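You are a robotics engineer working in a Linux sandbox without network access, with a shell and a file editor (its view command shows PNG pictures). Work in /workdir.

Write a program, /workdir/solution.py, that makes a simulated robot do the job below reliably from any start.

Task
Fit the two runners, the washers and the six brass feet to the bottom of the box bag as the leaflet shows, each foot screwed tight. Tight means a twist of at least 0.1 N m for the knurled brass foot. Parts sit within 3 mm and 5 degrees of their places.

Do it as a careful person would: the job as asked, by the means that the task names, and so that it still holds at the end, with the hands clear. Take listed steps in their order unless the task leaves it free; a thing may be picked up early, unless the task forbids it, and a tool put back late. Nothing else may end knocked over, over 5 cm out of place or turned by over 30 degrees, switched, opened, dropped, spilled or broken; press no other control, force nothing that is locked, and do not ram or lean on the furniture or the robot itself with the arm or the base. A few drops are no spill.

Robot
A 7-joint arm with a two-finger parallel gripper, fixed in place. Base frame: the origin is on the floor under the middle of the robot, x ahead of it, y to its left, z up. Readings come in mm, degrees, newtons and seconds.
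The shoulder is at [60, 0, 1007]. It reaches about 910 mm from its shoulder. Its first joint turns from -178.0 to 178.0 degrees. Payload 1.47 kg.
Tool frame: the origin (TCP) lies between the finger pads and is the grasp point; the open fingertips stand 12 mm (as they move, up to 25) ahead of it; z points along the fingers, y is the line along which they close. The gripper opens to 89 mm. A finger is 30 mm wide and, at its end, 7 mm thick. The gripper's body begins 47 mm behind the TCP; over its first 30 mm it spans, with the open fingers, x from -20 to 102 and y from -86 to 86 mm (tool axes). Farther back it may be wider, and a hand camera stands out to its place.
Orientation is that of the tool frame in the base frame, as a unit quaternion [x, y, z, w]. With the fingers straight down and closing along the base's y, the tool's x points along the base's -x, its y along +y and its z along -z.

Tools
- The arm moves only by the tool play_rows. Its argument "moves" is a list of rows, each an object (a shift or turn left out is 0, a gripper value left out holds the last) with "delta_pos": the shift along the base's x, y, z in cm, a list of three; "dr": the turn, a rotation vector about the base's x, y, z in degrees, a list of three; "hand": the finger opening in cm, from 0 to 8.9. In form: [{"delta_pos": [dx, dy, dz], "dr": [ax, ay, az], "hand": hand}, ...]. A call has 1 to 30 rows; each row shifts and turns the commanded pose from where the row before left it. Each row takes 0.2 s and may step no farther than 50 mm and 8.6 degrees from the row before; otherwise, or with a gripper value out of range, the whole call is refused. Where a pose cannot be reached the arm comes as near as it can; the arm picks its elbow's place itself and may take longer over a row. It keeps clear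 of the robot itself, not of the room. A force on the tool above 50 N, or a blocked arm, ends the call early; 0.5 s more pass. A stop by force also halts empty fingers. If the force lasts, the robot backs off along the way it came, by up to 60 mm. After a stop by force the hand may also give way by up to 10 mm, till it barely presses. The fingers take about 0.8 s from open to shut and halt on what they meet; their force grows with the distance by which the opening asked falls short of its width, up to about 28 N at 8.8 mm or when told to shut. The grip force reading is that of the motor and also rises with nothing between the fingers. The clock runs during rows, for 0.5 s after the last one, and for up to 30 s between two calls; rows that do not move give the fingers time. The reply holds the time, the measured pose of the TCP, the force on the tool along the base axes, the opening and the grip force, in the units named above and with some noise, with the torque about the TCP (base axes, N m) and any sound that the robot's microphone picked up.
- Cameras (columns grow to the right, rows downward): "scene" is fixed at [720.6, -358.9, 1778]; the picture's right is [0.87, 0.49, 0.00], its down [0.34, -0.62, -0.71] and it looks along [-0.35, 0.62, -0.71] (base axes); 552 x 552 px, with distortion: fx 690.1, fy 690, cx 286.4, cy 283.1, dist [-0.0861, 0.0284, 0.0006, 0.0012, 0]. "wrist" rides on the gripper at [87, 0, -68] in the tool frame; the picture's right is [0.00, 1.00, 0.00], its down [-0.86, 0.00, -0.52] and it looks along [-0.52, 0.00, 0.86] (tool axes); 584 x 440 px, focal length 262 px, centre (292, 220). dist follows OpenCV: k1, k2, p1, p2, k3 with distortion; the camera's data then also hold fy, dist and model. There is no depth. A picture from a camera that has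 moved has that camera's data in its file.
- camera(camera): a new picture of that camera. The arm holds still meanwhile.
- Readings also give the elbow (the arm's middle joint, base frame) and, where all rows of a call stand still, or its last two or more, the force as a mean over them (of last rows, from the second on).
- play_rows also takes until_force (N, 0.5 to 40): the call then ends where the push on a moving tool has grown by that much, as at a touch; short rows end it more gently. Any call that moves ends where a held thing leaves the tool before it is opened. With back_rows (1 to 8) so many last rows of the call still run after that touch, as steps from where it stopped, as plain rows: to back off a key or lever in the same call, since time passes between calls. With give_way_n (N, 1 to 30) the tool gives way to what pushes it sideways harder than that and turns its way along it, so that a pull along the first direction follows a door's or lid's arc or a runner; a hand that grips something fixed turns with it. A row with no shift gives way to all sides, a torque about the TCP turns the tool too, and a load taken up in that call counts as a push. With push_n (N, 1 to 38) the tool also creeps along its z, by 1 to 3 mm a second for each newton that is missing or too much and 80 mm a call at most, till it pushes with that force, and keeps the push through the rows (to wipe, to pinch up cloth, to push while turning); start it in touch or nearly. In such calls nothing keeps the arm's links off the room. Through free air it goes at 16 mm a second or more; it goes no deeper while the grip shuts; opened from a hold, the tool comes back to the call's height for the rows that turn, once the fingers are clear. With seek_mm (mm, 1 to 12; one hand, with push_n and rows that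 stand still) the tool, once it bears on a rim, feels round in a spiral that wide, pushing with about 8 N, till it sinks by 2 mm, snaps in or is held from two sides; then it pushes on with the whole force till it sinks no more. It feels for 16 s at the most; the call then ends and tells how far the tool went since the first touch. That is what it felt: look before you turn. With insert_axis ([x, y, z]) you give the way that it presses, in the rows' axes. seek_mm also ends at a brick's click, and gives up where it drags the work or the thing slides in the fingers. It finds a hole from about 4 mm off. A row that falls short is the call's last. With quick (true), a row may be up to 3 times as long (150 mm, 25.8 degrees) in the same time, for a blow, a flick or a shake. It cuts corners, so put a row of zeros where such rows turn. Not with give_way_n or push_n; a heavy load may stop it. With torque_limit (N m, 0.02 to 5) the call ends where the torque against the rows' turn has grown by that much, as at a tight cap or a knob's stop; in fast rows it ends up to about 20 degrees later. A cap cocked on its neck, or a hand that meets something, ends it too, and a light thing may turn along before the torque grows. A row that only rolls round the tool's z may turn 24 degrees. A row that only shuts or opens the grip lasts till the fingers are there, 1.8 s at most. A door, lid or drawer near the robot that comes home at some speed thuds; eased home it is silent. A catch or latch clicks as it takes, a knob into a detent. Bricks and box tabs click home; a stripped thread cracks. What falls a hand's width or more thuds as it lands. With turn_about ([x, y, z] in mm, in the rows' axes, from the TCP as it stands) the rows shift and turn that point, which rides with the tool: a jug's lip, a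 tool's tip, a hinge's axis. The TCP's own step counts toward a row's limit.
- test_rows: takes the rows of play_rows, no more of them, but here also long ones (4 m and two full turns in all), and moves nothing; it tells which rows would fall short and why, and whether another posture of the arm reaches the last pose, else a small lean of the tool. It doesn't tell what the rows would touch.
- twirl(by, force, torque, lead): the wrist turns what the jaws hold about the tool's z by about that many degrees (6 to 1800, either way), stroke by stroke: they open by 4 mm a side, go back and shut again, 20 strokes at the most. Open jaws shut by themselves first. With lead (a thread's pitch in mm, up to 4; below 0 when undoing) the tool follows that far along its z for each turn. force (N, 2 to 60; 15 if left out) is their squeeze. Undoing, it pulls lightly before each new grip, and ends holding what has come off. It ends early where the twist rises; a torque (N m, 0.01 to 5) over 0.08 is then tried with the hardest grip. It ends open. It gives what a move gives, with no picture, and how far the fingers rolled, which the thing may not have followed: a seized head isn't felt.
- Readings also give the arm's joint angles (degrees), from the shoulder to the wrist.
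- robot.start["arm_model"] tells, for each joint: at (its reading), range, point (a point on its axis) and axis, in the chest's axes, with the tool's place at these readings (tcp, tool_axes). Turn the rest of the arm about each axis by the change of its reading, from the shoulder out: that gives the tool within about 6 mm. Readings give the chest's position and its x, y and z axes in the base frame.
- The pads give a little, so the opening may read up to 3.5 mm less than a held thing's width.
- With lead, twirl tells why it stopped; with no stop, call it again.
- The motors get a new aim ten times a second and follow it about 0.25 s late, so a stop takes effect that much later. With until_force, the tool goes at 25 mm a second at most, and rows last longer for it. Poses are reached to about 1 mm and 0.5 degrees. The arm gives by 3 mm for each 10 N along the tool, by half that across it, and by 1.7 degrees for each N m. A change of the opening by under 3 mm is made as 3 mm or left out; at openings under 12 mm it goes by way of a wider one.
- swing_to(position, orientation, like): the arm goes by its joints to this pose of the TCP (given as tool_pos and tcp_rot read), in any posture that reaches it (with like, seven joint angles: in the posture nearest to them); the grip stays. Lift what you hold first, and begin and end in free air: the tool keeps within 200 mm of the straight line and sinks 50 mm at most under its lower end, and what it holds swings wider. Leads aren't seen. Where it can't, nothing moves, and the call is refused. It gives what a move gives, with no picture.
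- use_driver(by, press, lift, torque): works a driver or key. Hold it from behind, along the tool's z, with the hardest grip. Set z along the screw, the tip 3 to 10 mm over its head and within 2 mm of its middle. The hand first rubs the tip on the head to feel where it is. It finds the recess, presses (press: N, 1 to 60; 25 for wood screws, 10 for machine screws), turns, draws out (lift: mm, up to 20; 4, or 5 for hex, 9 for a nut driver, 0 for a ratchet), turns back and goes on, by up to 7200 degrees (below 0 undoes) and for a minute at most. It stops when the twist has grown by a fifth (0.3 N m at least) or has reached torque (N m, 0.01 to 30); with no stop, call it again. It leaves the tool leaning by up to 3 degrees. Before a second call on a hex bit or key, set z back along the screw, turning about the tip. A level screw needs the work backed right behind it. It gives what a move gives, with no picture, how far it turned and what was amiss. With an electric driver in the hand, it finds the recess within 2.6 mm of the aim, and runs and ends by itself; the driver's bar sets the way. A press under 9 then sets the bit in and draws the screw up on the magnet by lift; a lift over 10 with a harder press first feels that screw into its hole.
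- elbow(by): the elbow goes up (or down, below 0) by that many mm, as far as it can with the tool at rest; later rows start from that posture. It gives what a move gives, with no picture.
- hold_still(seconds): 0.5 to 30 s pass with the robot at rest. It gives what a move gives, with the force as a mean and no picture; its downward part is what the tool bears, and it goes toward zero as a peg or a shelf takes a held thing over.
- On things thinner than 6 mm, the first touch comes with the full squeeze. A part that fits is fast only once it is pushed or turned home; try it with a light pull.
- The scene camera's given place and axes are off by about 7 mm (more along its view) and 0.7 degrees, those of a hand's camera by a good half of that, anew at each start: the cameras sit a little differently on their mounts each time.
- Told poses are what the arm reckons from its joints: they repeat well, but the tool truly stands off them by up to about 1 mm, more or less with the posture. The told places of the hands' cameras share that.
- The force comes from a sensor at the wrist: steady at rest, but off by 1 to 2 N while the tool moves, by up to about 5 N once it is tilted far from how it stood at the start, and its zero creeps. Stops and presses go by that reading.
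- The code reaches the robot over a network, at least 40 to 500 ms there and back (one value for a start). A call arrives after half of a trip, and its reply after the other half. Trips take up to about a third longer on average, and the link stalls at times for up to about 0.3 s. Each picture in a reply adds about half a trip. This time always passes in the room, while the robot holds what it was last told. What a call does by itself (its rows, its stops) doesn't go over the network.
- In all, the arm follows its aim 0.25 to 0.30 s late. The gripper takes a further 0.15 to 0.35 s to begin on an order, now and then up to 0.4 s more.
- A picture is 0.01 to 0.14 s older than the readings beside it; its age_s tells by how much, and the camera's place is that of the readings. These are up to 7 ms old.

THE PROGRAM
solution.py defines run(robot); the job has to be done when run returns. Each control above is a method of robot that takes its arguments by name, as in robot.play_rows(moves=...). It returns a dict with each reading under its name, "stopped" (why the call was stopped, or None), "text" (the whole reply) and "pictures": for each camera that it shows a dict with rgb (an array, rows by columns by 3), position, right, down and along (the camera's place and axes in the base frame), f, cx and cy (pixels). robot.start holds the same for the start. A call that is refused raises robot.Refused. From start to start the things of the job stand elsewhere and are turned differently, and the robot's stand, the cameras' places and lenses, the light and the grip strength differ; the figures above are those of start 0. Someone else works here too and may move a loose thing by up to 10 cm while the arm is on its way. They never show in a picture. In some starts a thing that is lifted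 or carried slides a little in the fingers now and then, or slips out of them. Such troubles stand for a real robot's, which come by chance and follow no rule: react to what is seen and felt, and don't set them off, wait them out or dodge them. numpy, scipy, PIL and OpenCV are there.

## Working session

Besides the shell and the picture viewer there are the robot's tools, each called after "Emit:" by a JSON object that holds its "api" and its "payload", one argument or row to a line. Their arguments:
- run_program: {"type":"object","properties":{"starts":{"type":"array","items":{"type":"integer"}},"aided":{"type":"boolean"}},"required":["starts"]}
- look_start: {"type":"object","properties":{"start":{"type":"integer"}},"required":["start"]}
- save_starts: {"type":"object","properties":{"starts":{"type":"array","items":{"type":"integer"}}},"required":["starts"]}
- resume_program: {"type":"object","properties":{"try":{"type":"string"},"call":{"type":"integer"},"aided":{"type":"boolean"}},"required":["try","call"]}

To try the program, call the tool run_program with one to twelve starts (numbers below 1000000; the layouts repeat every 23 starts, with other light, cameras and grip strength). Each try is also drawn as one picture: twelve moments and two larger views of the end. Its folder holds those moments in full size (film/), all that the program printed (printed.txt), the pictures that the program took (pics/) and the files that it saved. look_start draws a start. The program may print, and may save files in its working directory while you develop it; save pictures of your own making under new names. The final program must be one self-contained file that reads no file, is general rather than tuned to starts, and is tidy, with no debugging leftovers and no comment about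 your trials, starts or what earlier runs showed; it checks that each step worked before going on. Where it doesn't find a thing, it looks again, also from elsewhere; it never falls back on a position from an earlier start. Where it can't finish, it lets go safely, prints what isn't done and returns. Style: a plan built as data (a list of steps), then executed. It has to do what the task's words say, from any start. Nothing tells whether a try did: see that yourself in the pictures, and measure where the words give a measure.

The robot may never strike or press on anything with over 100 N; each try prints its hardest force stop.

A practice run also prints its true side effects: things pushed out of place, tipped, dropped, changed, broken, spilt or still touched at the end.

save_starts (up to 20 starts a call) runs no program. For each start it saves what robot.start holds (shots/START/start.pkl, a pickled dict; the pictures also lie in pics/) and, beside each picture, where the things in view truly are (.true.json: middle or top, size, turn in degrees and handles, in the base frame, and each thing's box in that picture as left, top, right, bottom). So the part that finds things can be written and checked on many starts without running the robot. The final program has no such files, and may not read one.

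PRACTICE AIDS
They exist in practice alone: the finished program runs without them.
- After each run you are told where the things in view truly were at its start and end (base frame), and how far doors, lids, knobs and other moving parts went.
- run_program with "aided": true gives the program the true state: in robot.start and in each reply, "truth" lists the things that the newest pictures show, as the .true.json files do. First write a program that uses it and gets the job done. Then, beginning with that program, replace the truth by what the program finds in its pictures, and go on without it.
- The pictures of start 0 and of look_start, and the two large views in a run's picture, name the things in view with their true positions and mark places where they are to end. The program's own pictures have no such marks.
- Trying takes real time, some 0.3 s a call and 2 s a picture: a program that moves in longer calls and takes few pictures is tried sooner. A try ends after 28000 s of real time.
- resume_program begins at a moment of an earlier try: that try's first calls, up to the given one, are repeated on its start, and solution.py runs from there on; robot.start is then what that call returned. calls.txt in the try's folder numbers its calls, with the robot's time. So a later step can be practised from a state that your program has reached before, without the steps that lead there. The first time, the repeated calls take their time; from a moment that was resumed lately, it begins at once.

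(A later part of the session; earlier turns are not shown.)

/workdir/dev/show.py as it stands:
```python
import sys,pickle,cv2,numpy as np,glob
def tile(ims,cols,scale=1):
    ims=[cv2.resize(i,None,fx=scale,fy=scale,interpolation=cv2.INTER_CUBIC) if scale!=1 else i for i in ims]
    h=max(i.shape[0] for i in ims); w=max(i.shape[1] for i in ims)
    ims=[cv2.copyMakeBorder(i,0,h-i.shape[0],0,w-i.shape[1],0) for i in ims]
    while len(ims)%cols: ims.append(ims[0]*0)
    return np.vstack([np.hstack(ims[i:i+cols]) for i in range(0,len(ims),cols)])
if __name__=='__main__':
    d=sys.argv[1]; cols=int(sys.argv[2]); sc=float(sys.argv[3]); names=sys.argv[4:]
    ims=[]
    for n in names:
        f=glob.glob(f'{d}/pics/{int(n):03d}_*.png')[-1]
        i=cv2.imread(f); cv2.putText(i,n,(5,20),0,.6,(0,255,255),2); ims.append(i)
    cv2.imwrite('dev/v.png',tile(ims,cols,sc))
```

```bash
cd /workdir; cat src/c_terrain.py src/e_arm.py
```

```text
# ---------------------------------------------------------------------------------------------
# Obstacles

def patch(shape, corners, margin):
    """A mask of the convex hull of some (column, row) points, grown by a margin."""
    mask = np.zeros(shape, np.uint8)
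    cv2.fillConvexPoly(mask, cv2.convexHull(np.rint(corners).astype(np.int32)), 1)
    return cv2.dilate(mask, disc(2 * margin)) > 0


class Terrain:
    """Heights of everything on the bench: what is not seen to be free counts as taken."""

    def __init__(self, views, frame, top, parts):
        self.grid = Grid(frame, (-252, 420), (-560, 460), 2.0)
        self.height = np.full(self.grid.x.shape, TALLEST)
        self.fields = None
        for view in views:
            self.carve(view, parts)
        self.edge = self.find_edge(views)
        self.add_leaflet()
        self.add_bag(top)
        self.height[(self.grid.y > self.edge - 8) | (self.grid.x == self.grid.x.min())] = TABLE
        self.height[self.grid.y > self.edge + WALL_GAP] = 2000
        for part in parts:
            self.put(part)

    def find_edge(self, views):
        """The table's edge by the wall: a step into shadow that runs all along the bench."""
        strip = Grid(self.grid.frame, (-240, 100), (200, 460), 2.0)
        steps = []
        for view in views:
            light = view.sample(view.tones(1.0)[2], strip.points + UP * TABLE)
            shown = view.shows(strip.points + UP * TABLE)
            steps.append(np.ma.array(light[:, 2:] - light[:, :-2], mask=~(shown[:, 2:] & shown[:, :-2])))
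        return strip.y[0, 1 + np.ma.median(np.ma.vstack(steps), axis=0).argmin()]

    def carve(self, view, parts):
        """A line of sight that ends on the table, a board or a part passes over whatever is below."""
        table, low = view.floors()
        for part in parts:
            if view.shows(part.place):
                low |= patch(low.shape, view.project(part.body), 4)
        for level in np.arange(TABLE, TALLEST, 8):
            doubtful = self.height > level
            seen = view.lookup(low if level > TABLE else table, self.grid.points[doubtful] + UP * level)
            self.height[doubtful] = np.where(seen, level, self.height[doubtful])

    def add_leaflet(self):
        """The leaflet leans back from the front edge of the large hidden patch behind the bag."""
        x, y = self.grid.x, self.grid.y
        hidden = ndimage.binary_opening((self.height > TABLE) & (x > CRADLE_HALF[0] + 10) & (y < self.edge),
                                        np.ones((15, 15)))
        labels, count = ndimage.label(hidden)
        if not count:
            return
        sheet = labels == 1 + np.bincount(labels.ravel())[1:].argmax()
        ys, xs = y[0, sheet.any(0)], x[sheet.argmax(0), 0][sheet.any(0)]
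        gap = len(ys) // 4
        slope = np.median((xs[gap:] - xs[:-gap]) / (ys[gap:] - ys[:-gap]))
        offset = np.median(xs - slope * ys)
        ends = (ys + slope * xs)[np.abs(xs - slope * ys - offset) < 5]
        behind, along = x - slope * y - offset, y + slope * x
        under = (behind > -6) & (along > ends.min() - 6) & (along < ends.max() + 6)
        rise = 8 * np.ceil(np.maximum(behind + 2, 0) / np.tan(np.radians(LEAFLET_LEAN)) / 8)
        self.height[under] = np.minimum(TABLE + rise, TALLEST)[under]

    def add_bag(self, top):
        box, height = self.grid.box, self.height
        beside = box(np.add(CRADLE_HALF, 30))
        height[beside & (self.grid.x < CRADLE_HALF[0] + 10)] = np.minimum(
            height[beside & (self.grid.x < CRADLE_HALF[0] + 10)], TABLE + 24)
        height[box(CRADLE_HALF)] = CRADLE_TOP
        height[box((6, 90), middle=(-BAG_HALF[0], 0))] = top - 24
        height[box(BAG_HALF, 15)] = top
        for spot in product(STUD_ROWS, STUD_COLUMNS):
            height[box((3, 3), middle=spot)] = top + STUD_LENGTH

    def under(self, part, margin):
        self.fields = None
        return patch(self.height.shape, np.column_stack(self.grid.cells(part.body)[::-1]), margin)

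    def put(self, part):
        mask = self.under(part, 0)
        self.height[mask] = np.maximum(self.height[mask], 2 * np.ceil(part.top / 2))

    def take(self, part):
        """Clear the place where a part lies, down to the table or board under it."""
        if not self.on_bag(part.place):
            mask = self.under(part, 2) & ~self.grid.box(CRADLE_HALF) & (self.grid.y <= self.edge)
            level = TABLE if part.bottom < TABLE + 4 else BOARD
            self.height[mask] = np.minimum(self.height[mask], level)

    def on_bag(self, point):
        return (np.abs(self.grid.frame.local(point)[:2]) < BAG_HALF).all()

    def level(self, points):
        return self.height[self.grid.cells(points)]

    def hides(self, eye, point):
        line = point + np.linspace(25, 300, 56)[:, None] * unit(eye - point)
        return (self.level(line) > line[:, 2])[line[:, 2] < eye[2]].any()

    def room(self, points):
        """The least sideways distance from the points to anything taller; below 0 inside it."""
        if self.fields is None:
            self.levels = np.r_[0, np.unique(self.height)[:-1]]
            self.fields = np.array([self.distances(self.height > level) for level in self.levels])
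        layer = np.searchsorted(self.levels, points[..., 2], side="right") - 1
        return ndimage.map_coordinates(self.fields, [layer, *self.grid.index(points).T],
                                       order=1, mode="nearest").min()

    def distances(self, taken):
        outside, inside = (np.minimum(cv2.distanceTransform(mask.astype(np.uint8), cv2.DIST_L2, 5), 30)
                           for mask in (~taken, taken))
        return ((outside - inside + taken - 0.5) * self.grid.cell).astype(np.float32)


def loft(*sections, spacing):
    """Points on a skin stretched over closed outlines that have equally many corners."""
    points = []
    for near, far in zip(map(np.array, sections), map(np.array, sections[1:])):
        for share in np.linspace(0, 1, int(norm(far - near).max() / spacing) + 2):
            ring = near + share * (far - near)
            points += [np.linspace(a, b, int(norm(b - a) / spacing) + 1, endpoint=False)
                       for a, b in zip(ring, np.roll(ring, 1, axis=0))]
    return np.vstack(points)


def oblong(z, xs, ys):
    return [(xs[i], ys[j], z) for i, j in ((0, 0), (0, 1), (1, 1), (1, 0))]


def octagon(z, thick, thin, wide):
    half = [(-thin, wide), (thin, wide), (thick, 15), (thick, -15)]
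    return [(sign * x, sign * y, z) for sign in (1, -1) for x, y in half]


HOUSING = np.vstack([
    loft(octagon(-48, 19, 16, 48), octagon(-78, 33, 21, 52), octagon(-150, 38, 24, 48), spacing=8),
    loft(oblong(-82, (-56.5, -30), (-15, 15)), oblong(-120, (-56.5, -30), (-15, 15)), spacing=7),
    loft(oblong(-63, (76, 98), (-13, 13)), oblong(-76, (70, 104), (-13, 13)),
         oblong(-98, (78, 104), (-13, 13)), spacing=8),
    np.linspace((75, 0, -85), (35, 0, -120), 8),
    lathe(*[(40, z) for z in range(-150, -290, -20)], count=16)])


def retreat(opening):
    """How far the fingers draw back on their links as the jaws open."""
    return FINGER_LINK - np.sqrt(FINGER_LINK ** 2 - (opening / 2 - 9) ** 2)


@lru_cache(512)
def fingers(opening):
    """Points on both fingers and, apart from them, on their knuckles."""
    inner, back, across = opening / 2, retreat(opening), (-FINGER_HALF, FINGER_HALF)
    finger = loft(oblong(FINGER_TIP - back, across, (inner, inner + FINGER_THICKNESS)),
                  oblong(-22 - back, across, (inner, inner + 13)), spacing=5)
    knuckle = loft(oblong(-24 - back, (-7, 7), (inner, inner + 14)),
                   oblong(-46 - back, (-7, 7), (inner, min(inner + 49, 86))),
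                   oblong(-74, (-7, 7), (inner, 54)), spacing=8)
    return [np.vstack([points, points * [1, -1, 1]]) for points in (finger, knuckle)]


class Body:
    """What the arm can reach, and the space that its hand and wrist take up."""

    def __init__(self, start):
        model = start["arm_model"]
        joints, tool_z = np.array(model["point"]), np.array(model["tool_axes"][2])
        self.shoulder = start["chest position"] + joints[1] @ np.array(start["chest axes"])
        self.upper_arm, self.forearm = norm(joints[3] - joints[1]), norm(joints[5] - joints[3])
        self.hand_length = (model["tcp"] - joints[5]) @ tool_z
        self.wrist_offset = norm(np.cross(model["tcp"] - joints[5], tool_z))

    def azimuth(self, place):
        return bearing(place - self.shoulder)

    def twist(self, pose):
        """Roughly the angle of the last joint."""
        return wrap(self.azimuth(pose.place) - pose.yaw)

    def between(self, start, goal, step):
        """Poses on the straight way to a goal; the yaw goes round where the last joint allows."""
        swing = (wrap(self.azimuth(goal.place) - self.azimuth(start.place))
                 - self.twist(goal) + self.twist(start))
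        turns = np.array([swing, goal.pitch - start.pitch, goal.roll - start.roll])
        count = int(max(norm(goal.place - start.place) / step, norm(turns) / 7.5)) + 1
        return [Pose(start.place + share * (goal.place - start.place),
                     *(share * turns + [start.yaw, start.pitch, start.roll]))
                for share in np.arange(1, count + 1) / count]

    def wrist(self, pose):
        along = pose.axes[2]
        heel = pose.place - self.hand_length * along
        inward = self.shoulder - heel
        return heel + self.wrist_offset * unit(inward - (inward @ along) * along)

    def slack(self, pose):
        """How far the wrist is from its outer and inner limits."""
        stretch = norm(self.wrist(pose) - self.shoulder)
        return min(self.upper_arm + self.forearm - stretch, stretch - 150)

    def posture(self, pose):
        """Roughly the joint angles with the elbow at its highest."""
        def corner(a, b, opposite):
            return np.degrees(np.arccos(np.clip((a * a + b * b - opposite ** 2) / (2 * a * b), -1, 1)))

        reach = self.wrist(pose) - self.shoulder
        outward, stretch = heading(bearing(reach)), norm(reach)
        forearm = (np.degrees(np.arctan2(reach @ outward, -reach[2]))
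                   - corner(self.forearm, stretch, self.upper_arm) - FOREARM_CRANK)
        elbow = 180 + ELBOW_CRANK - corner(self.upper_arm, self.forearm, stretch)
        hand = np.degrees(np.arctan2(pose.axes[2] @ outward, -pose.axes[2, 2]))
        return np.array([bearing(reach), 180 - elbow - forearm, 0, elbow, 0, forearm - hand, self.twist(pose)])

    def points(self, pose, opening):
        """Points on the hand and the wrist; all but the fingers are lowered by a margin."""
        finger, knuckle = fingers(opening)
        wrist = self.wrist(pose)
        inward = unit(self.shoulder - wrist)
        right = unit(np.cross(UP, inward))
        forearm = [wrist + back * inward + side * right - (48 - 0.2 * max(back, 0)) * UP
                   for back in range(-40, 130, 20) for side in range(-45, 106, 15)]
        rest = np.vstack([pose.world(knuckle), pose.world(HOUSING), forearm])
        return np.vstack([pose.world(finger), rest - 4 * UP])


# ---------------------------------------------------------------------------------------------
# The arm

class Arm:
    """Moves the tool and keeps track of the pose that it was last told to take."""

    def __init__(self, robot):
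        self.robot, self.reading = robot, robot.start
        self.body = Body(robot.start)
        self.aim = self.pose

    @property
    def pose(self):
        return Pose.read(self.reading)

    @property
    def width(self):
        return self.reading["grip_width"]

    @property
    def contorted(self):
        """Whether the posture has drifted far from the plain one."""
        joints = self.reading["joint angles"]
        return abs(joints[2]) > 50 or abs(joints[4]) > 90 or joints[5] < 10

    def call(self, name, **arguments):
        try:
            reply = getattr(self.robot, name)(**arguments)
        except self.robot.Refused as refusal:
            raise Refusal(f"{name} was refused: {refusal}") from None
        if "tool_pos" in reply:
            self.reading = reply
        return reply

    def act(self, name, **arguments):
        """A call that leaves the tool where it sees fit. Returns why it stopped, if it did."""
        stopped = self.call(name, **arguments)["stopped"]
        self.aim = self.pose
        return stopped

    def play(self, rows, **options):
        """Play rows that should end at the aim. Returns why the arm stopped short of it, if it did."""
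        for done in range(0, len(rows), 30):
            stopped = self.call("play_rows", moves=rows[done:done + 30], **options)["stopped"]
            if stopped:
                self.aim = self.pose
                return stopped
        miss = norm(self.pose.place - self.aim.place)
        if miss > 0.8 or np.degrees((self.pose.turn * self.aim.turn.inv()).magnitude()) > 0.5:
            self.aim = self.pose
        return "it fell short" if miss > 4 else None

    def follow(self, corners, step=35, **options):
        """Go through poses in straight lines. Returns why the arm stopped, if it did."""
        poses = [self.aim]
        for corner in corners:
            poses += self.body.between(poses[-1], corner, step)
        rows = [{"delta_pos": ((b.place - a.place) / 10).tolist(),
                 "dr": (b.turn * a.turn.inv()).as_rotvec(degrees=True).tolist()}
                for a, b in zip(poses, poses[1:])]
        self.aim = poses[-1]
        return self.play(rows + [{}, {}, {}], **options)

    def move(self, *corners, **options):
        stopped = self.follow(corners, **options)
        if stopped:
            raise Setback(f"the arm was stopped: {stopped}")

    def feel(self, path, force):
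        """Creep along closely spaced poses until something is touched. Returns how far short it ended."""
        way = unit(path[-1].place - self.aim.place)
        self.follow(path, until_force=force)
        return (path[-1].place - self.pose.place) @ way

    def settle(self):
        """Press down lightly and give way to the sides, so that a stud centres the hole that is on it."""
        return self.act("play_rows", moves=[{}] * 14, push_n=3, give_way_n=1.5, insert_axis=[0, 0, -1])

    def lift_elbow(self):
        """The elbow drifts aside as the arm moves about; the plans take it to be at its highest."""
        if abs(self.reading["joint angles"][2]) > 20:
            self.act("elbow", by=300)

    def grip(self, opening):
        self.play([{"hand": opening / 10}, {}, {}])

    def swing(self, goal):
        """Go to a pose by the joints, into the plain elbow-up posture."""
        stopped = self.act("swing_to", position=goal.place.tolist(),
                           orientation=goal.turn.as_quat().tolist(), like=self.body.posture(goal).tolist())
        if stopped:
            raise Setback(f"the arm was stopped: {stopped}")
        self.act("hold_still", seconds=0.5)

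    def picture(self, camera="wrist"):
        return self.call("camera", camera=camera)["pictures"][camera]
```

```bash
cd /workdir; cat src/d_planning.py; cat dev/hook.py; cat dev/off.py
```

```text
# ---------------------------------------------------------------------------------------------
# Planning

@dataclass(frozen=True, eq=False)
class Visit:
    """A pose low down and the path by which the hand leaves it, with the room along that path."""
    pose: Pose
    opening: float
    way: np.ndarray = field(default_factory=UP.copy)
    curl: np.ndarray = 0.0
    nod: np.ndarray = 0.0
    room: float = np.inf

    def backed(self, distance):
        return self.pose.shifted(self.way * distance + self.curl * distance ** 2).leant(self.nod * distance)

    @property
    def length(self):
        return max(CRUISE - self.pose.place[2], 40) / self.way[2]

    def path(self, start, end, step=12):
        return [self.backed(at) for at in np.linspace(start, end, int(abs(end - start) / step) + 2)[1:]]

    def shifted(self, shift):
        return replace(self, pose=self.pose.shifted(shift))


def penalty(room):
    return 2 * max(8 - room, 0) + 6 * max(2 - room, 0) + 20 * max(-room, 0)


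def refine(cost, start, spread, seed):
    """The option of least cost within `spread` of `start`."""
    found = differential_evolution(lambda share: min(cost(start + spread * share), 1e4), [(-1, 1)] * len(start),
                                   x0=np.zeros(len(start)), popsize=8, maxiter=45, polish=False, seed=seed)
    return start + spread * found.x


def lowest_tip(pose, opening):
    return pose.world(fingers(opening)[0])[:, 2].min()


def releases(hold):
    """The ways to set a held part down, as (cost, pitch), the best first.

    It may be left to fall through some tilt. A foot that cannot be turned upright in one go is
    laid on its side or, failing that, left upside down.
    """
    rests = {RUNNER: [(0, 0, 0)], WASHER: [(0, 62, 0)], FOOT: [(0, 35, 0), (90, 16, 50), (180, 10, 100)]}
    options = []
    for turned, allowed, cost in rests[hold.kind]:
        for goal in {hold.lean + turned, hold.lean - turned}:
            pitches = np.unique(np.clip(goal + np.arange(-64, 65, 8), *PITCH_RANGE))
            for pitch in pitches[np.abs(goal - pitches) <= allowed + 1e-6]:
                release = Pose(np.zeros(3), 0, pitch)
                drop = hold.part(release).bottom - lowest_tip(release, hold.kind.width)
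                if drop <= 7:
                    options.append((cost + 0.4 * abs(goal - pitch) + max(drop - 1, 0), pitch))
    return sorted(options)


class Planner:
    """Chooses poses and paths that the arm can reach and that keep clear of the terrain."""

    def __init__(self, body, terrain):
        self.body, self.terrain, self.frame = body, terrain, terrain.grid.frame

    def reaches(self, pose, spare=0.2, least_bend=MIN_BEND):
        *_, bend, twist = self.body.posture(pose)
        return self.body.slack(pose) >= spare and bend >= least_bend and abs(twist) <= MAX_TWIST

    def strain(self, pose):
        """What speaks against a pose for the arm's sake: stretched, cramped, straight or twisted."""
        *_, bend, twist = self.body.posture(pose)
        cramped = 320 - min(norm(self.body.wrist(pose) - self.body.shoulder),
                            norm((pose.place - self.body.shoulder)[:2]))
        return (0.3 * max(12 - self.body.slack(pose), 0) + 0.1 * max(cramped, 0)
                + 0.3 * max(EASY_BEND - bend, 0) + 0.01 * abs(twist))

    def room(self, poses, opening, hold=None):
        least = np.inf
        for pose in poses:
            points = self.body.points(pose, opening)
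            if hold:
                points = np.vstack([points, hold.part(pose).body + 2 * UP])
            least = min(least, self.terrain.room(points))
        return least

    def route(self, start, goal, opening, hold):
        """The most direct of a few ways to the goal that has room enough."""
        def raised(pose):
            return pose.shifted(UP * max(CRUISE - pose.place[2], 0))

        def over_bag(pose):
            return Pose(self.frame.world([-30, 0, CRUISE + 20]), pose.yaw)

        def merit(corners):
            poses = [pose for leg in zip([start] + corners, corners) for pose in self.body.between(*leg, 20)]
            if any(self.body.slack(pose) < 0 for pose in poses[1:]):
                return -np.inf
            return min(self.room(poses, opening, hold), enough)

        enough = min(25, self.room([start, goal], opening, hold) - 2)
        up, down = raised(start), raised(goal)
        routes = [[], [up, down], [up, replace(up, place=down.place), down],
                  [up, replace(down, place=up.place), down], [up, over_bag(up), over_bag(down), down]]
        best = max(([*corners, goal] for corners in routes), key=merit)
        if merit(best) < min(enough, 3):
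            raise Setback("there is no free way")
        return best

    def visit(self, pose, opening, hold=None):
        """The roomiest way in to a pose; at full stretch it has to curl towards the robot."""
        inward = unit((self.body.shoulder - pose.place) * [1, 1, 0])
        ways = (-pose.axes[2], unit(UP - pose.axes[2]), UP)
        best, most = Visit(pose, opening, room=-np.inf), min(self.room([pose], opening, hold), 12)
        for curl, way in product((0, 1 / 1100, 1 / 500), ways):
            visit = Visit(pose, opening, way, curl * inward)
            poses = [pose] + visit.path(0, visit.length, 10)
            if best.room < most and all(self.reaches(pose) for pose in poses):
                visit = replace(visit, room=min(self.room(poses, opening, hold), most))
                best = max(best, visit, key=lambda visit: visit.room)
        return best

    def sights(self, part, tries):
        """Poses from which the camera has a close, free view of a part, the best first; others each try."""
        options = sorted(product((175, 215, 260, 320), (0.47, 0.85), range(0, 360, 45), (0, 45, -45, 90, -90),
                                 (CAMERA_PITCH, 10, 50)),
                         key=lambda option: option[0] * (1 + option[1]) + abs(option[3]) + abs(option[4] - 31))
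        for height, slant, side, yaw, pitch in options:
            sight = UP + slant * heading(self.frame.yaw + 90 + side + 110 * tries)
            eye = part.place + height * sight
            pose = Pose(eye, self.frame.yaw + yaw, pitch).bringing(CAMERA, eye)
            seen = (part.body - eye) @ replace(pose, pitch=pitch - CAMERA_PITCH).axes.T
            ahead, aside = (seen[:, :2] / seen[:, 2:]).T
            if (ahead.min() > -0.08 and ahead.max() < 0.7 and np.abs(aside).max() < 0.95
                    and self.reaches(pose, 30, EASY_BEND) and self.strain(pose) < 4
                    and not any(self.terrain.hides(eye, point) for point in part.body[::len(part.body) // 9])
                    and self.room([pose, pose.shifted(UP * 40)], part.kind.width + GAP) >= 20):
                yield sight, pose

    def lookouts(self, part, tries):
        """Two poses from which the camera sees a part closely, from different sides."""
        for apart in (0.6, 0.3):
            sights = self.sights(part, tries)
            for sight, pose in islice(sights, 1):
                for other_sight, other_pose in sights:
                    if norm(sight - other_sight) > apart:
                        return pose, other_pose
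        raise Setback(f"the {part.kind.name} cannot be looked at closely")

    def finger_pose(self, part, yaw, pitch, roll, offset, *gaps):
        """The pose that puts the pads beside a part, `offset` from their middle, as low as is wanted."""
        kind = part.kind
        pose = Pose(part.place, yaw, pitch, roll).bringing(np.array([offset, -np.diff(gaps)[0] / 2, 0]), part.place)
        tips = np.multiply((-1, 1), np.add(gaps, kind.width / 2 + 2))
        floors = self.terrain.level(part.place + np.outer(tips, pose.axes[1]))
        wanted = -7.0 if roll else kind.tips if part.tilt < 12 and not pitch else min(kind.tips, 1.0)
        wanted -= retreat(kind.width + np.ptp(gaps)) * (np.ptp(gaps) > GAP)
        low = max(part.bottom + wanted, min(max(part.bottom, floors.min()), floors.max()) + 1.0)
        lowest = min(lowest_tip(pose, kind.width), lowest_tip(pose, kind.width + sum(gaps)))
        return pose.shifted(pose.axes[2] * (low - lowest) / pose.axes[2, 2])

    def grip_cost(self, part, pose):
        """How poor a grip is: little of the part on a pad, or awkward to set down."""
        hold, kind = Hold.of(part, pose), part.kind
        across = np.cross(part.axis, pose.axes[1])
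        line = np.linspace(*kind.side, 24)[:, None] * part.axis
        strip = np.stack([line - 2 * across, line + 2 * across]) @ pose.axes.T
        flank = pose.axes @ np.cross(across, part.axis) * kind.width / 2
        met = pose.axes @ (part.place - pose.place)
        touches = np.array([hold.middle - flank, hold.middle + flank,
                            met + np.sign(met[1]) * flank + UP * retreat(kind.width + 2 * abs(met[1]))])
        points = strip + touches[:, None, None]
        share = ((np.abs(points[..., 0]) < FINGER_HALF - 1) & (points[..., 2] < FINGER_TIP)).all(1).mean(1).min()
        ways = releases(hold)
        return 8 * (1 - share) + 100 * max(0.55 - share, 0) + ways[0][0] if share >= 0.3 and ways else np.inf

    def grasp_options(self, part):
        """Grasps as (yaw, pitch, roll, offset, gap, gap), and how far they may be varied.

        With unequal gaps the nearer finger draws the part away from what stands beside it.
        """
        yaws, spread = self.frame.yaw + np.arange(0, 360, 15), np.array([15, 12, 10, 6, 16, 16])
        pitches, offsets = (0, 2, 5, 8, 12, 16, 22, 30, 38, 44, 50, -5, -10, -15, -20, -28), (0, -6, -12, 6, 12)
        slants = [(roll, GAP / 2, GAP / 2) for roll in (0, 7, -7, 13, -13, 18, -18)] + [(0, MIN_GAP, MIN_GAP)]
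        if part.kind is WASHER:
            spread[4:] = 3
        else:
            slants += [(0, *gaps[::order]) for gaps in ((4, 24), (4, 44)) for order in (1, -1)]
        if part.kind is RUNNER:
            yaws, pitches, offsets = bearing(part.turn.apply([1, 0, 0])) + np.array([0, 180]), (0, 8, -8), (0,)
            spread[[0, 3]] = 0
        elif 12 < part.tilt < 168:
            yaws, spread[0] = bearing(part.axis) + np.array([0, 180]), 20
        return [np.array([yaw, pitch, roll, offset, *gaps])
                for yaw, pitch, (roll, *gaps), offset in product(yaws, pitches, slants, offsets)], spread

    def grasp(self, part, shunned):
        """The best visit that takes the part, avoiding attitudes that have failed on it."""
        width = part.kind.width
        detour = 40 if self.terrain.on_bag(part.place) and part.tilt < 12 else 6

        def plainness(option):
            yaw, pitch, roll, offset, *gaps = option
            regrip = roll or abs(pitch) > MAX_LEAN or part.kind is FOOT and (pitch or offset)
            tried = sum(abs(wrap(yaw - pose.yaw)) < 25 and abs(pitch - pose.pitch) < 6 for pose in shunned)
            return (0.15 * abs(pitch) + 0.5 * abs(roll) + 0.2 * abs(offset) + detour * bool(regrip)
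                    + 30 * tried
                    + sum(max(0.7 * (GAP / 2 - gap), 0.09 * (gap - GAP / 2)) for gap in gaps))

        def pose_of(option):
            """The pose, the opening, and the room that the jaws find as they draw the part along."""
            pose = self.finger_pose(part, *option)
            shut = self.room([pose], width, Hold.of(part, pose)) if np.ptp(option[4:]) > GAP else np.inf
            return pose, round(width + option[4:].sum(), 1), shut + 2

        def cost(option, bound=np.inf):
            """What speaks against the final pose; infinite once it is known to exceed the bound."""
            if min(option[4:]) < MIN_GAP or width + sum(option[4:]) > WIDE_OPEN or abs(option[2]) > MAX_ROLL:
                return np.inf
            pose, opening, shut = pose_of(option)
            beyond = max(1 - self.body.slack(pose), 0)
            if not self.reaches(pose, -10):
                return np.inf
            total = (plainness(option) + self.strain(pose) + 30 * beyond
                     + penalty(min(self.room([pose], opening), shut)))
            return total + self.grip_cost(part, pose) if total < bound else np.inf

        def way_in(option):
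            pose, opening, shut = pose_of(option)
            visit = self.visit(pose, opening)
            loss = penalty(visit.room) - penalty(min(self.room([pose], opening), shut))
            return cost(option) + max(loss, 0), replace(visit, room=min(visit.room, shut))

        options, spread = self.grasp_options(part)
        best, ranked = (np.inf, None), []
        for option in sorted(options, key=plainness):
            if plainness(option) >= best[0]:
                break
            ranked.append((cost(option, best[0] + 20), option))
            if ranked[-1][0] < best[0]:
                best = min(best, way_in(option), key=first)
        if best[0] > TIGHT and (not best[1] or best[1].room < 6):
            starts = []
            for worth, option in sorted(ranked, key=first):
                if worth < np.inf and all(abs(wrap(option[0] - other[0])) > 20 for other in starts):
                    starts.append(option)
            best = min([best] + [way_in(refine(cost, start, spread, len(shunned))) for start in starts[:3]],
                       key=first)
        if not best[1] or best[1].room < -1.5:
            raise Setback(f"the {part.kind.name} cannot be reached where it lies")
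        return best[1]

    def fitting(self, hold, seat):
        """A visit that brings the held part straight down to its seat; at full stretch the hand leans back."""
        back = heading(self.body.azimuth(seat.place) - 90)
        turns = (90, -90) if hold.kind is RUNNER else range(-180, 180, 15)
        poses = [Pose(seat.place, self.frame.yaw + turn, 0 if hold.kind is FOOT else hold.lean) for turn in turns]
        for lean, nod in [(0, 0), *product(np.arange(0, 5, 0.25), [0.07])]:
            visits = [Visit(pose.leant(lean * back).bringing(hold.middle, seat.place), hold.kind.width + GAP,
                            nod=nod * back) for pose in poses]
            visits = [visit for visit in visits if all(self.reaches(visit.backed(at), 1.5) for at in (0, 50))]
            if visits:
                return min(visits, key=lambda visit: penalty(self.room([visit.backed(20)], visit.opening))
                           + 3 * self.strain(visit.pose))
        raise Setback(f"the {hold.kind.name}'s stud cannot be reached")

    def resting_place(self, hold, top, taken):
        """A visit that sets the held part down on the bag, in the lane between the studs."""
        kind, best = hold.kind, (np.inf, None)
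        yaws = (90, -90) if kind is RUNNER else range(0, 360, 30)
        spots = [self.frame.world([-5 * (kind is RUNNER), y, top]) for y in (-42.5, 42.5, 0)]
        for (cost, pitch), spot, yaw, gap in product(releases(hold), spots, yaws, (GAP, 2 * MIN_GAP)):
            pose = Pose(spot, self.frame.yaw + yaw, pitch).bringing(hold.middle, spot)
            pose = pose.shifted(UP * (top - min(hold.part(pose).bottom, lowest_tip(pose, kind.width) - 0.5)))
            cost += self.strain(pose) + 0.3 * (GAP - gap) + 100 * any(norm((at - spot)[:2]) < 40 for at in taken)
            if self.reaches(pose) and cost + penalty(self.room([pose], kind.width + gap, hold)) < best[0]:
                visit = self.visit(pose, kind.width + gap, hold)
                best = min(best, (cost + penalty(visit.room), visit), key=first)
        if not best[1] or best[1].room < -1.5:
            raise Setback(f"there is nowhere to set the {kind.name} down")
        return best[1]




# ---- development hook
import pickle, traceback, time as _time
LOG = []; REAL = {}
def _note(*a): print(' '.join(np.array2string(np.asarray(x,float),precision=1,suppress_small=True,max_line_width=200) if isinstance(x,(np.ndarray,list,float)) else str(x) for x in a), file=_F, flush=True)
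_F = open('trace.txt','w')
_call = Arm.call
def _logged(self, name, **k):
    t0=_time.time(); r = _call(self, name, **k); n = len(LOG)+1; REAL[name]=REAL.get(name,0)+_time.time()-t0
    keep = {x: r[x] for x in r if x not in ('pictures',)}
    if name == 'camera': keep['picture'] = r['pictures'][k['camera']]
    LOG.append((name, k, keep))
    if name != 'camera' and (r['stopped'] or name != 'play_rows' or 'sound' in r['text'] or 'until_force' in k or 'push_n' in k):
        _note(' ', n, name, f"t{r['t']:.0f}", np.array(r['tool_pos']), 'F', np.array(r['ft_force']), 'g', r['grip_width'], 'J', np.array(r['joint angles'])[[0,1,2,4,5,6]].round(), str(r['stopped'])[:60], [x for x in r['text'].split('\n') if 'sound' in x or 'rolled' in x].__repr__())
    return r
Arm.call = _logged
def _truth(part):
    T = [o for n,k,r in LOG[-12:] for o in (r.get('truth') or []) if part.kind.name in o['name'] and 'rest' not in o['name']][::-1]
    T = [o for o in (LOG[-1][2].get('truth') or []) if part.kind.name in o['name'] and 'rest' not in o['name']]
    if not T: return ''
    o = min(T, key=lambda o: norm(o['centre']-part.place)); return f"true-est {np.round(o['centre']-part.place,1)} tilt {o['tilt']}"
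_adjust, _depth = adjust, [0]
def adjust(part, views, *a, **k):
    r = _adjust(part, views, *a, **k)
    caller = traceback.extract_stack(limit=3); who = caller[1].name if not caller[1].name.startswith('<') else caller[0].name
    if who not in ('detect','locate','map'): _note('   ', len(LOG), who, part.kind.name, 'shift', r[0].place-part.place, f'tilt {r[0].tilt:.1f} err {r[1]:.2f}', _truth(r[0]))
    return r
_locate = locate
def locate(part, views):
    r = _locate(part, views)
    _note('   ', len(LOG), 'locate', part.kind.name, part.place, *(['None'] if r is None else ['shift', r.place-part.place, f'tilt {r.tilt:.0f}', _truth(r)]))
    return r
_grasp = Planner.grasp
def _g(self, part, sh):
    v = _grasp(self, part, sh); h = Hold.of(part, v.pose)
    _note('    grasp', self.frame.local(part.place), f'yaw {wrap(v.pose.yaw-self.frame.yaw):.0f} p {v.pose.pitch:.0f} r {v.pose.roll:.0f} o {v.opening:.0f} room {v.room:.0f} slack {self.body.slack(v.pose):.0f}', h.middle, f'lean {h.lean:.0f}')
    return v
Planner.grasp = _g
_rest = Planner.resting_place
def _r(self, hold, top, taken):
    v = _rest(self, hold, top, taken); q = hold.part(v.pose)
    _note('    rest', self.frame.local(q.place), f'yaw {wrap(v.pose.yaw-self.frame.yaw):.0f} p {v.pose.pitch:.0f} o {v.opening:.0f} room {v.room:.0f} tilt {q.tilt:.0f}')
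    return v
Planner.resting_place = _r
_lower = Job.lower
def _l(self, seat):
    try: _lower(self, seat)
    finally:
        if self.visit: _note('    depth', seat.kind.name, f'{self.top + STUD_LENGTH - seat.bottom - self.rejoin():.1f}', f'lean {np.degrees(np.arccos(min(1,-self.visit.pose.axes[2,2]))):.1f}')
Job.lower = _l
_map = Job.map
def _m(self, views):
    _map(self, views); _note('    map', len(LOG), [sum(p.kind is k for p in self.stock) for k in STACK].__repr__(), 'edge', self.planner.terrain.edge, 'top', self.top, self.mount)
Job.map = _m
_attempt = attempt
def attempt(job, step):
    _note('#', len(LOG), step.title); LOG_JOB[:] = [job]
    return _attempt(job, step)
LOG_JOB = []
_init = Setback.__init__
def _si(self, m): _note('  !!', len(LOG), m); _init(self, m)
Setback.__init__ = _si
_run = run
def run(robot):
    t0 = _time.time()
    try: _run(robot)
    finally:
        j = LOG_JOB[0]
        _note('real', round(_time.time()-t0), 'calls', len(LOG), 't', j.arm.reading['t'], {k:round(v) for k,v in REAL.items()})
        pickle.dump(dict(log=LOG, mount=j.mount, grey=j.grey, top=j.top, frame=j.frame and (j.frame.origin, j.frame.yaw)), open('log.pkl','wb'))
import sys,pickle,glob,json,time; sys.path.insert(0,'dev')
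for fn in sorted(glob.glob('src/[a-z]_*.py')): exec(compile(open(fn).read(),fn,'exec'))
from show import tile
np.set_printoptions(linewidth=200,suppress=True,precision=1)
def load13(s):
    log=pickle.load(open(f'runs/013_start{s}/log.pkl','rb')); c,f=dict(log)['frame']; fr=Frame(c,f)
    pics=[r['pictures']['wrist'] for t,r in log if t in('first','survey','bag')]
    grey=table_colour([View(p) for p in pics[:7]],fr); V=[View(p,grey=grey) for p in pics]
    mount,fr,top=calibrate(V,fr); T={}
    for t,r in log:
        if t in('first','survey'):
            for o in r['truth']: T[(o['name'],tuple(o['centre']))]=o
    return V,mount,fr,top,list(T.values())
class Log:
    def __init__(s,name):
        d=pickle.load(open(f'runs/{name}/log.pkl','rb')); s.log=d['log']; s.mount=d['mount']; s.grey=d['grey']; s.top=d['top']; s.frame=Frame(*d['frame']); s.name=name
        s.trace=open(f'runs/{name}/trace.txt').read().split('\n')
    def view(s,n): return View(s.log[n-1][2]['picture'],s.mount,s.grey)
    def pose(s,n):
        while 'tool_pos' not in s.log[n-1][2]: n-=1
        return Pose.read(s.log[n-1][2])
    def truth(s,n,name,near):
        T=[o for o in s.log[n-1][2]['truth'] if name in o['name'] and 'rest' not in o['name']]
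        return min(T,key=lambda o:norm(o['centre']-near))
    def calls(s,tag): return [int(l.split()[0]) for l in s.trace if tag in l]
def survey(L, k=0):
    """planner and parts from the k-th survey of a logged run"""
    n=L.calls('    map ')[k] if False else [int(l.split()[1]) for l in L.trace if l.startswith('    map ')][k]
    cams=[i+1 for i,(name,a,r) in enumerate(L.log[:n]) if name=='camera']
    cams=cams[-11:-4] if k==0 else cams[-7:]
    V=[L.view(i) for i in cams]; g=Grid(L.frame,(-300,280),(-440,380),1.5)
    PP=[adjust(p,V,5*np.eye(3))[0] for kind in STACK for p in detect(V,kind,g,TABLE)]
    s=int(L.name.split('start')[1]); body=Body(pickle.load(open(f'shots/{s%23}/start.pkl','rb')))
    return Planner(body,Terrain(V,L.frame,L.top,PP)),PP,V
def why(pl,p,pose,opening):
    pts=pl.body.points(pose,opening); r=np.array([pl.terrain.room(q[None]) for q in pts]); k=r.argmin()
    return f"room {r.min():.1f} at {pl.frame.local(pts[k])} tool {pose.axes@(pts[k]-pose.place)} reach {pl.reaches(pose)} slack {pl.body.slack(pose):.0f} bend {pl.body.posture(pose)[5]:.0f}"
```

```bash
cd /workdir; cat dev/tr.sh dev/pic.py; cat runs/032_start33/printed.txt | head -40; grep -n -B14 -A3 "tipped" runs/032_start33/trace.txt | cut -c1-200 | head -120
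```

```text
#!/bin/sh
# setbacks with context
f=runs/$1/trace.txt
grep -B${2:-4} '!!' $f | cut -c1-${3:-170}
tail -1 $f
import pickle,sys,cv2,numpy as np
sys.path.insert(0,'dev'); from show import tile
d=pickle.load(open(f'runs/{sys.argv[1]}/log.pkl','rb')); cols=int(sys.argv[2]); crop=sys.argv[3]; ims=[]
for n in sys.argv[4:]:
    im=np.ascontiguousarray(d['log'][int(n)-1][2]['picture']['rgb'][...,::-1])
    if crop=='c': im=cv2.resize(im[130:330,192:392],None,fx=2.5,fy=2.5,interpolation=cv2.INTER_CUBIC)
    cv2.putText(im,n,(5,20),0,.6,(0,255,255),2); ims.append(im)
cv2.imwrite('dev/v.png',tile(ims,cols))
put on the far right washer: the washer has tipped over on its stud
put on the far right washer: the washer has moved
put on the near left washer: the washer has tipped over on its stud
put on the near left washer: the washer has moved
put on the near left washer: the washer has tipped over on its stud
put on the near left washer: the washer has moved
put on the near left washer: the washer has moved
put on the near middle washer: the washer has moved
put on the near middle washer: the washer has moved
put on the near middle washer: the washer has moved
put on the near middle washer: the washer has moved
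put on the near middle washer: the washer has moved
put on the near middle washer: the washer has moved
put on the near middle washer: the washer has moved
put on the near middle washer: the washer has moved
put on the near middle washer: the washer has moved
Not done: put on the near middle washer; put on the near right washer; screw on the far left foot; screw on the far middle foot; screw on the far right foot; screw on the near left foot; screw on the near middle foot; screw on the near right foot
73-  141 play_rows t310 [364.7 613.2 895.7] F [-0.4  0.1  3.7] g 24. J [60. 50.  8. -6. 76.  6.] None []
74-    142 sight_hold washer shift [ 0.5  1.  -1.3] tilt 7.5 err 0.84 true-est [ 0.2 -1.4  0.6] tilt 0
75-    depth washer 7.7 lean 0.2
76-    145 confirm washer shift [-0.3 -0.2  0. ] tilt 0.0 err 0.14 true-est [ 1.3 -0.4  0.6] tilt 0
77-# 146 put on the far right washer
78-    151 locate washer [475.5 459.2 756. ] shift [-0.  -0.3  2. ] tilt 0 true-est [ 0.5 -0.8 -0. ] tilt 0
79-    grasp [   7.  -187.6  758. ] yaw -45 p 0 r 0 o 36 room 12 slack 106 [ 0.   0.  19.9] lean 0
80-    154 last_look washer shift [0.6 0.  0. ] tilt 0.0 err 0.14 true-est [-0.1 -0.8 -0. ] tilt 0
81-  155 play_rows t340 [475.9 459.1 777.4] F [-0.4  0.7 -0.1] g 36. J [46. 42.  2. -2. 49. 49.] None []
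82-    160 sight_hold washer shift [-0.2 -0.2  0.1] tilt 0.7 err 0.50 true-est [ 0.1 -0.5  0. ] tilt 0
83-    160 bag_shift stud shift [-0.   0.1  0. ] tilt 0.0 err 0.73 
84-  162 play_rows t357 [424.  552.9 895.7] F [-0.3  0.1  1. ] g 24. J [ 48.  43.  14. -10.  70.   1.] stopped in row 17: the force on the tool changed by as much  []
85-  163 play_rows t360 [424.  552.9 895.7] F [-0.7 -0.7  4.5] g 24. J [ 48.  43.  14. -10.  70.   1.] None []
86-    164 sight_hold washer shift [0. 0. 0.] tilt 0.8 err inf true-est [ 0.1 -0.8 -0.3] tilt 0
87:  !! 164 the washer has tipped over on its stud
88-    depth washer 7.6 lean 0.3
89-    rest [  0.  -42.5 868.6] yaw 0 p 1 o 36 room 8 tilt 0
90-  168 play_rows t372 [368.4 556.6 887.2] F [0.  0.6 0.7] g 24. J [52. 37. 13. -8. 64. 20.] stopped in row 15: the force on the tool changed by as much  []
--
108-  217 play_rows t470 [422.6 549.9 896.3] F [-0.1 -0.5  2.7] g 23.2 J [59. 35. -4.  3. 55. -5.] None []
109-    218 sight_hold washer shift [ 0.   0.2 -0.3] tilt 1.6 err 0.99 true-est [ 0.3 -1.   0.1] tilt 0
110-    depth washer 9.3 lean 7.9
111-    221 confirm washer shift [-0.  -0.9  0. ] tilt 0.0 err 0.13 true-est [ 0.9 -0.6  0.6] tilt 0
112-# 222 put on the near left washer
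113-    227 locate washer [167.8 692.6 755.8] shift [-0.1 -0.6  2.2] tilt 0 true-est [ 1.3  0.  -0. ] tilt 0
114-    grasp [-45.6 195.  758. ] yaw 30 p 0 r 0 o 36 room 12 slack 24 [ 0.   0.  19.9] lean -0
115-    230 last_look washer shift [0.7 0.9 0. ] tilt 0.0 err 0.34 true-est [ 0.7 -0.8 -0. ] tilt 0
116-  231 play_rows t499 [168.5 692.8 777. ] F [-0.2  0.3  0.6] g 36. J [ 74.  62.  14. -14.  65.  12.] None []
117-    236 sight_hold washer shift [ 0.3 -0.3  0. ] tilt 1.1 err 0.47 true-est [ 0.4 -0.7  0.6] tilt 0
118-    236 bag_shift stud shift [-0.2 -0.6  0. ] tilt 0.0 err 0.40 
119-  238 play_rows t514 [251.4 620.6 895.8] F [0.  0.2 0.8] g 23.2 J [ 62.  40.  16. -11.  68.   4.] stopped in row 17: the force on the tool changed by as much  []
120-  239 play_rows t518 [251.3 619.7 895.6] F [-0.4 -0.1  4.5] g 23.2 J [ 62.  40.  16. -11.  68.   4.] None []
121-    240 sight_hold washer shift [ 0.   0.3 -0.4] tilt 1.5 err 1.29 true-est [ 0.7 -0.7  0.9] tilt 0
122:  !! 240 the washer has tipped over on its stud
123-    depth washer 6.9 lean 0.1
124-    rest [  0.    0.  868.9] yaw 0 p 1 o 36 room 8 tilt 0
125-  244 play_rows t530 [337.9 586.4 887.5] F [-0.3  0.5  0.5] g 22.4 J [58. 39. 10. -7. 65. 23.] stopped in row 14: the force on the tool changed by as much  []
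--
133-  275 elbow t580 [ 330.6  451.9 1060.8] F [-0.2 -0.2 -0.3] g 88.8 J [ 16. -16.  42.   5.  36.  12.] None []
134-    map 275 [0, 3, 6] edge 328. top 862.4 [-0.2 -0.9  9.7  0.1  0.1  0.1]
135-  278 elbow t589 [456.8 327.6 849.6] F [-0.1  0.   0.4] g 36. J [  9.  14.  31. -11.  32.   2.] None []
136-  281 elbow t593 [308.2 397.7 849.2] F [0.1 0.5 0. ] g 36. J [ 21.   6.  38. -11.  30.  22.] None []
137-    282 locate washer [434.7 415.  756.4] shift [-0.2 -0.1  1.6] tilt 0 true-est [ 1.5 -0.8 -0. ] tilt 0
138-    grasp [ -53.1 -189.7  758. ] yaw 15 p 0 r 0 o 36 room 9 slack 166 [ 0.   0.  19.9] lean 0
139-  284 elbow t598 [434.7 414.5 939.8] F [0.1 1.  0.1] g 36. J [ 40.  18.   9.  -3.  64. -10.] None []
140-    286 last_look washer shift [0.4 0.6 0. ] tilt 0.0 err 0.29 true-est [ 1.1 -1.5 -0. ] tilt 0
141-  287 play_rows t607 [434.9 415.4 778. ] F [-0.3  0.7  0.4] g 36. J [43. 32.  6. -4. 42. -9.] None []
142-    292 sight_hold washer shift [-0.3 -0.  -0.1] tilt 0.2 err 0.49 true-est [ 0.6 -0.2  0.1] tilt 0
143-    292 bag_shift stud shift [-0.7 -0.9  0. ] tilt 0.0 err 0.46 
144-  294 play_rows t624 [251.4 619.5 895.6] F [-0.1  0.4  1.2] g 23.2 J [64. 40. 13. -9. 68.  2.] stopped in row 18: the force on the tool changed by as much  []
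145-  295 play_rows t627 [251.5 619.8 895.6] F [0.  0.4 3.2] g 23.2 J [64. 40. 13. -9. 68.  2.] None []
146-    296 sight_hold washer shift [ 0.1  0.1 -0.2] tilt 0.4 err 1.40 true-est [ 0.5 -0.8  0.8] tilt 0
147:  !! 296 the washer has tipped over on its stud
148-    depth washer 8.3 lean 0.2
149-    rest [ -0.   42.5 867.6] yaw 0 p 0 o 36 room 8 tilt 0
150-  300 play_rows t639 [308.5 617.1 887. ] F [-0.5  0.4  1. ] g 23.2 J [63. 44.  8. -6. 70. 26.] stopped in row 16: the force on the tool changed by as much  []
```

```bash
cd /workdir; python3 dev/pic.py 032_start33 4 c 142 164 240 296 160 236 218 292; for r in runs/032*; do echo $r; grep -B1 "tipped" $r/trace.txt | cut -c1-150; done; grep -n -B3 "has moved" runs/032_start33/trace.txt | cut -c1-170 | head -60
```

```text
runs/032_start23
runs/032_start24
runs/032_start25
    171 sight_hold washer shift [-0.4  0.2  0.2] tilt 1.0 err 1.39 true-est [ 0.4  0.  -0.5] tilt 0
  !! 171 the washer has tipped over on its stud
runs/032_start26
runs/032_start27
runs/032_start29
runs/032_start30
runs/032_start31
    142 sight_hold washer shift [-1.3  0.3  1.3] tilt 1.6 err 1.25 true-est [ 1.2  0.4 -0.8] tilt 10
  !! 142 the washer has tipped over on its stud
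runs/032_start32
runs/032_start33
    164 sight_hold washer shift [0. 0. 0.] tilt 0.8 err inf true-est [ 0.1 -0.8 -0.3] tilt 0
  !! 164 the washer has tipped over on its stud
--
    240 sight_hold washer shift [ 0.   0.3 -0.4] tilt 1.5 err 1.29 true-est [ 0.7 -0.7  0.9] tilt 0
  !! 240 the washer has tipped over on its stud
--
    296 sight_hold washer shift [ 0.1  0.1 -0.2] tilt 0.4 err 1.40 true-est [ 0.5 -0.8  0.8] tilt 0
  !! 296 the washer has tipped over on its stud
runs/032_start34
    166 sight_hold washer shift [0. 0. 0.] tilt 0.2 err inf true-est [-0.2  0.4  0.7] tilt 0
  !! 166 the washer has tipped over on its stud
runs/032_start36
    199 sight_hold washer shift [-0.6 -0.6  0.7] tilt 2.5 err 1.23 true-est [ 0.7  0.6 -0.2] tilt 3
  !! 199 the washer has tipped over on its stud
91-    175 locate washer [368.4 556.7 864.4] shift [-0.5 -0.3 -0.3] tilt 0 true-est [ 1.2 -0.4  0.9] tilt 0
92-    grasp [ -0.  -42.5 864.1] yaw 0 p 0 r 0 o 36 room 8 slack 74 [ 0.   0.  24.2] lean -0
93-    178 last_look washer shift [0. 0. 0.] tilt 0.0 err inf true-est [ 1.2 -0.4  0.9] tilt 0
94:  !! 178 the washer has moved
--
126-    251 locate washer [338.  586.5 864.4] shift [-0.4  0.2 -0.6] tilt 0 true-est [1.5 0.3 1.3] tilt 0
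127-    grasp [ -0.    0.4 863.7] yaw 0 p 0 r 0 o 36 room 8 slack 62 [ 0.   0.  24.6] lean -0
128-    254 last_look washer shift [0. 0. 0.] tilt 0.0 err inf true-est [1.5 0.3 1.3] tilt 0
129:  !! 254 the washer has moved
--
151-    307 locate washer [308.4 617.1 864.4] shift [-0.3 -0.5 -0.5] tilt 0 true-est [ 0.9 -0.5  1.1] tilt 0
152-    grasp [  0.3  42.3 863.9] yaw 0 p 0 r 0 o 36 room 8 slack 46 [ 0.   0.  24.4] lean -0
153-    310 last_look washer shift [0. 0. 0.] tilt 0.0 err inf true-est [ 0.9 -0.5  1.1] tilt 0
154:  !! 310 the washer has moved
--
166-    343 locate washer [307.8 615.4 869.4] shift [ 0.2  1.2 -5. ] tilt 0 true-est [ 1.  -0.7  0.6] tilt 0
167-    grasp [  0.3  42.5 864.4] yaw 0 p 0 r 0 o 36 room 8 slack 46 [ 0.   0.  23.9] lean -0
168-    346 last_look washer shift [0. 0. 0.] tilt 0.0 err inf true-est [ 1.  -0.7  0.6] tilt 0
169:  !! 346 the washer has moved
--
192-    399 locate washer [337.5 585.5 869.4] shift [ 0.3  1.1 -5.8] tilt 0 true-est [ 1.2 -0.5  1.4] tilt 0
193-    grasp [  0.    0.1 863.6] yaw 0 p 0 r 0 o 36 room 8 slack 62 [ 0.   0.  24.7] lean 0
194-    402 last_look washer shift [0. 0. 0.] tilt 0.0 err inf true-est [ 1.2 -0.5  1.4] tilt 0
195:  !! 402 the washer has moved
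--
205-    grasp [  0.1   0.1 864. ] yaw 0 p 0 r 0 o 36 room 8 slack 62 [ 0.   0.  24.2] lean -0
206-  433 elbow t867 [337.6 586.4 940.2] F [-0.1  0.4  0.1] g 36. J [ 51.  40.  22. -14.  76.  27.] None []
207-    435 last_look washer shift [0. 0. 0.] tilt 0.0 err inf true-est [ 1.2 -0.6  1. ] tilt 0
208:  !! 435 the washer has moved
--
216-    grasp [  0.3  42.1 863.7] yaw 0 p 0 r 0 o 36 room 8 slack 46 [ 0.   0.  24.6] lean -0
217-  464 elbow t921 [308.6 616.6 939.8] F [-0.6  0.7  0.8] g 36.5 J [ 56.  45.  23. -16.  80.  30.] None []
218-    466 last_look washer shift [0. 0. 0.] tilt 0.0 err inf true-est [ 0.8 -0.5  1.3] tilt 0
219:  !! 466 the washer has moved
--
230-    grasp [  0.2  42.  864.2] yaw 0 p 0 r 0 o 36 room 8 slack 47 [ 0.  0. 24.] lean 0
231-  498 elbow t978 [308.5 616.7 940.1] F [-0.1  0.8  0.6] g 35.5 J [ 52.  46.  28. -20.  79.  32.] None []
232-    500 last_look washer shift [0. 0. 0.] tilt 0.0 err inf true-est [ 0.7 -0.3  0.8] tilt 0
233:  !! 500 the washer has moved
--
246-    534 locate washer [338.3 586.4 869.4] shift [-0.2  0.2 -5.3] tilt 0 true-est [ 0.9 -0.6  1. ] tilt 0
247-    grasp [  0.3  -0.  864. ] yaw 0 p 0 r 0 o 36 room 8 slack 61 [ 0.   0.  24.3] lean 0
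248-    537 last_look washer shift [0. 0. 0.] tilt 0.0 err inf true-est [ 0.9 -0.6  1. ] tilt 0
249:  !! 537 the washer has moved
--
255-    563 locate washer [307.9 615.  869.4] shift [ 0.2  1.4 -5.5] tilt 0 true-est [ 0.8 -0.4  1.1] tilt 0
256-    grasp [  0.2  42.2 863.9] yaw 0 p 0 r 0 o 36 room 8 slack 47 [ 0.   0.  24.4] lean 0
257-    566 last_look washer shift [0. 0. 0.] tilt 0.0 err inf true-est [ 0.8 -0.4  1.1] tilt 0
258:  !! 566 the washer has moved
--
268-    grasp [  0.2   0.1 864.1] yaw 0 p 0 r 0 o 36 room 8 slack 62 [ 0.   0.  24.2] lean 0
269-  597 elbow t1149 [338.3 586.2 940. ] F [0.2 0.5 0.2] g 35.5 J [61. 38.  6. -4. 74. 21.] None []
270-    599 last_look washer shift [0. 0. 0.] tilt 0.0 err inf true-est [ 1.1 -0.6  0.9] tilt 0
271:  !! 599 the washer has moved
--
283-    632 locate washer [307.7 615.5 869.4] shift [ 0.6  0.7 -5.4] tilt 0 true-est [ 0.7 -0.2  1.1] tilt 0
284-    grasp [  0.2  41.9 863.9] yaw 0 p 0 r 0 o 36 room 8 slack 47 [ 0.   0.  24.4] lean 0
285-    635 last_look washer shift [0. 0. 0.] tilt 0.0 err inf true-est [ 0.7 -0.2  1.1] tilt 0
286:  !! 635 the washer has moved
--
```

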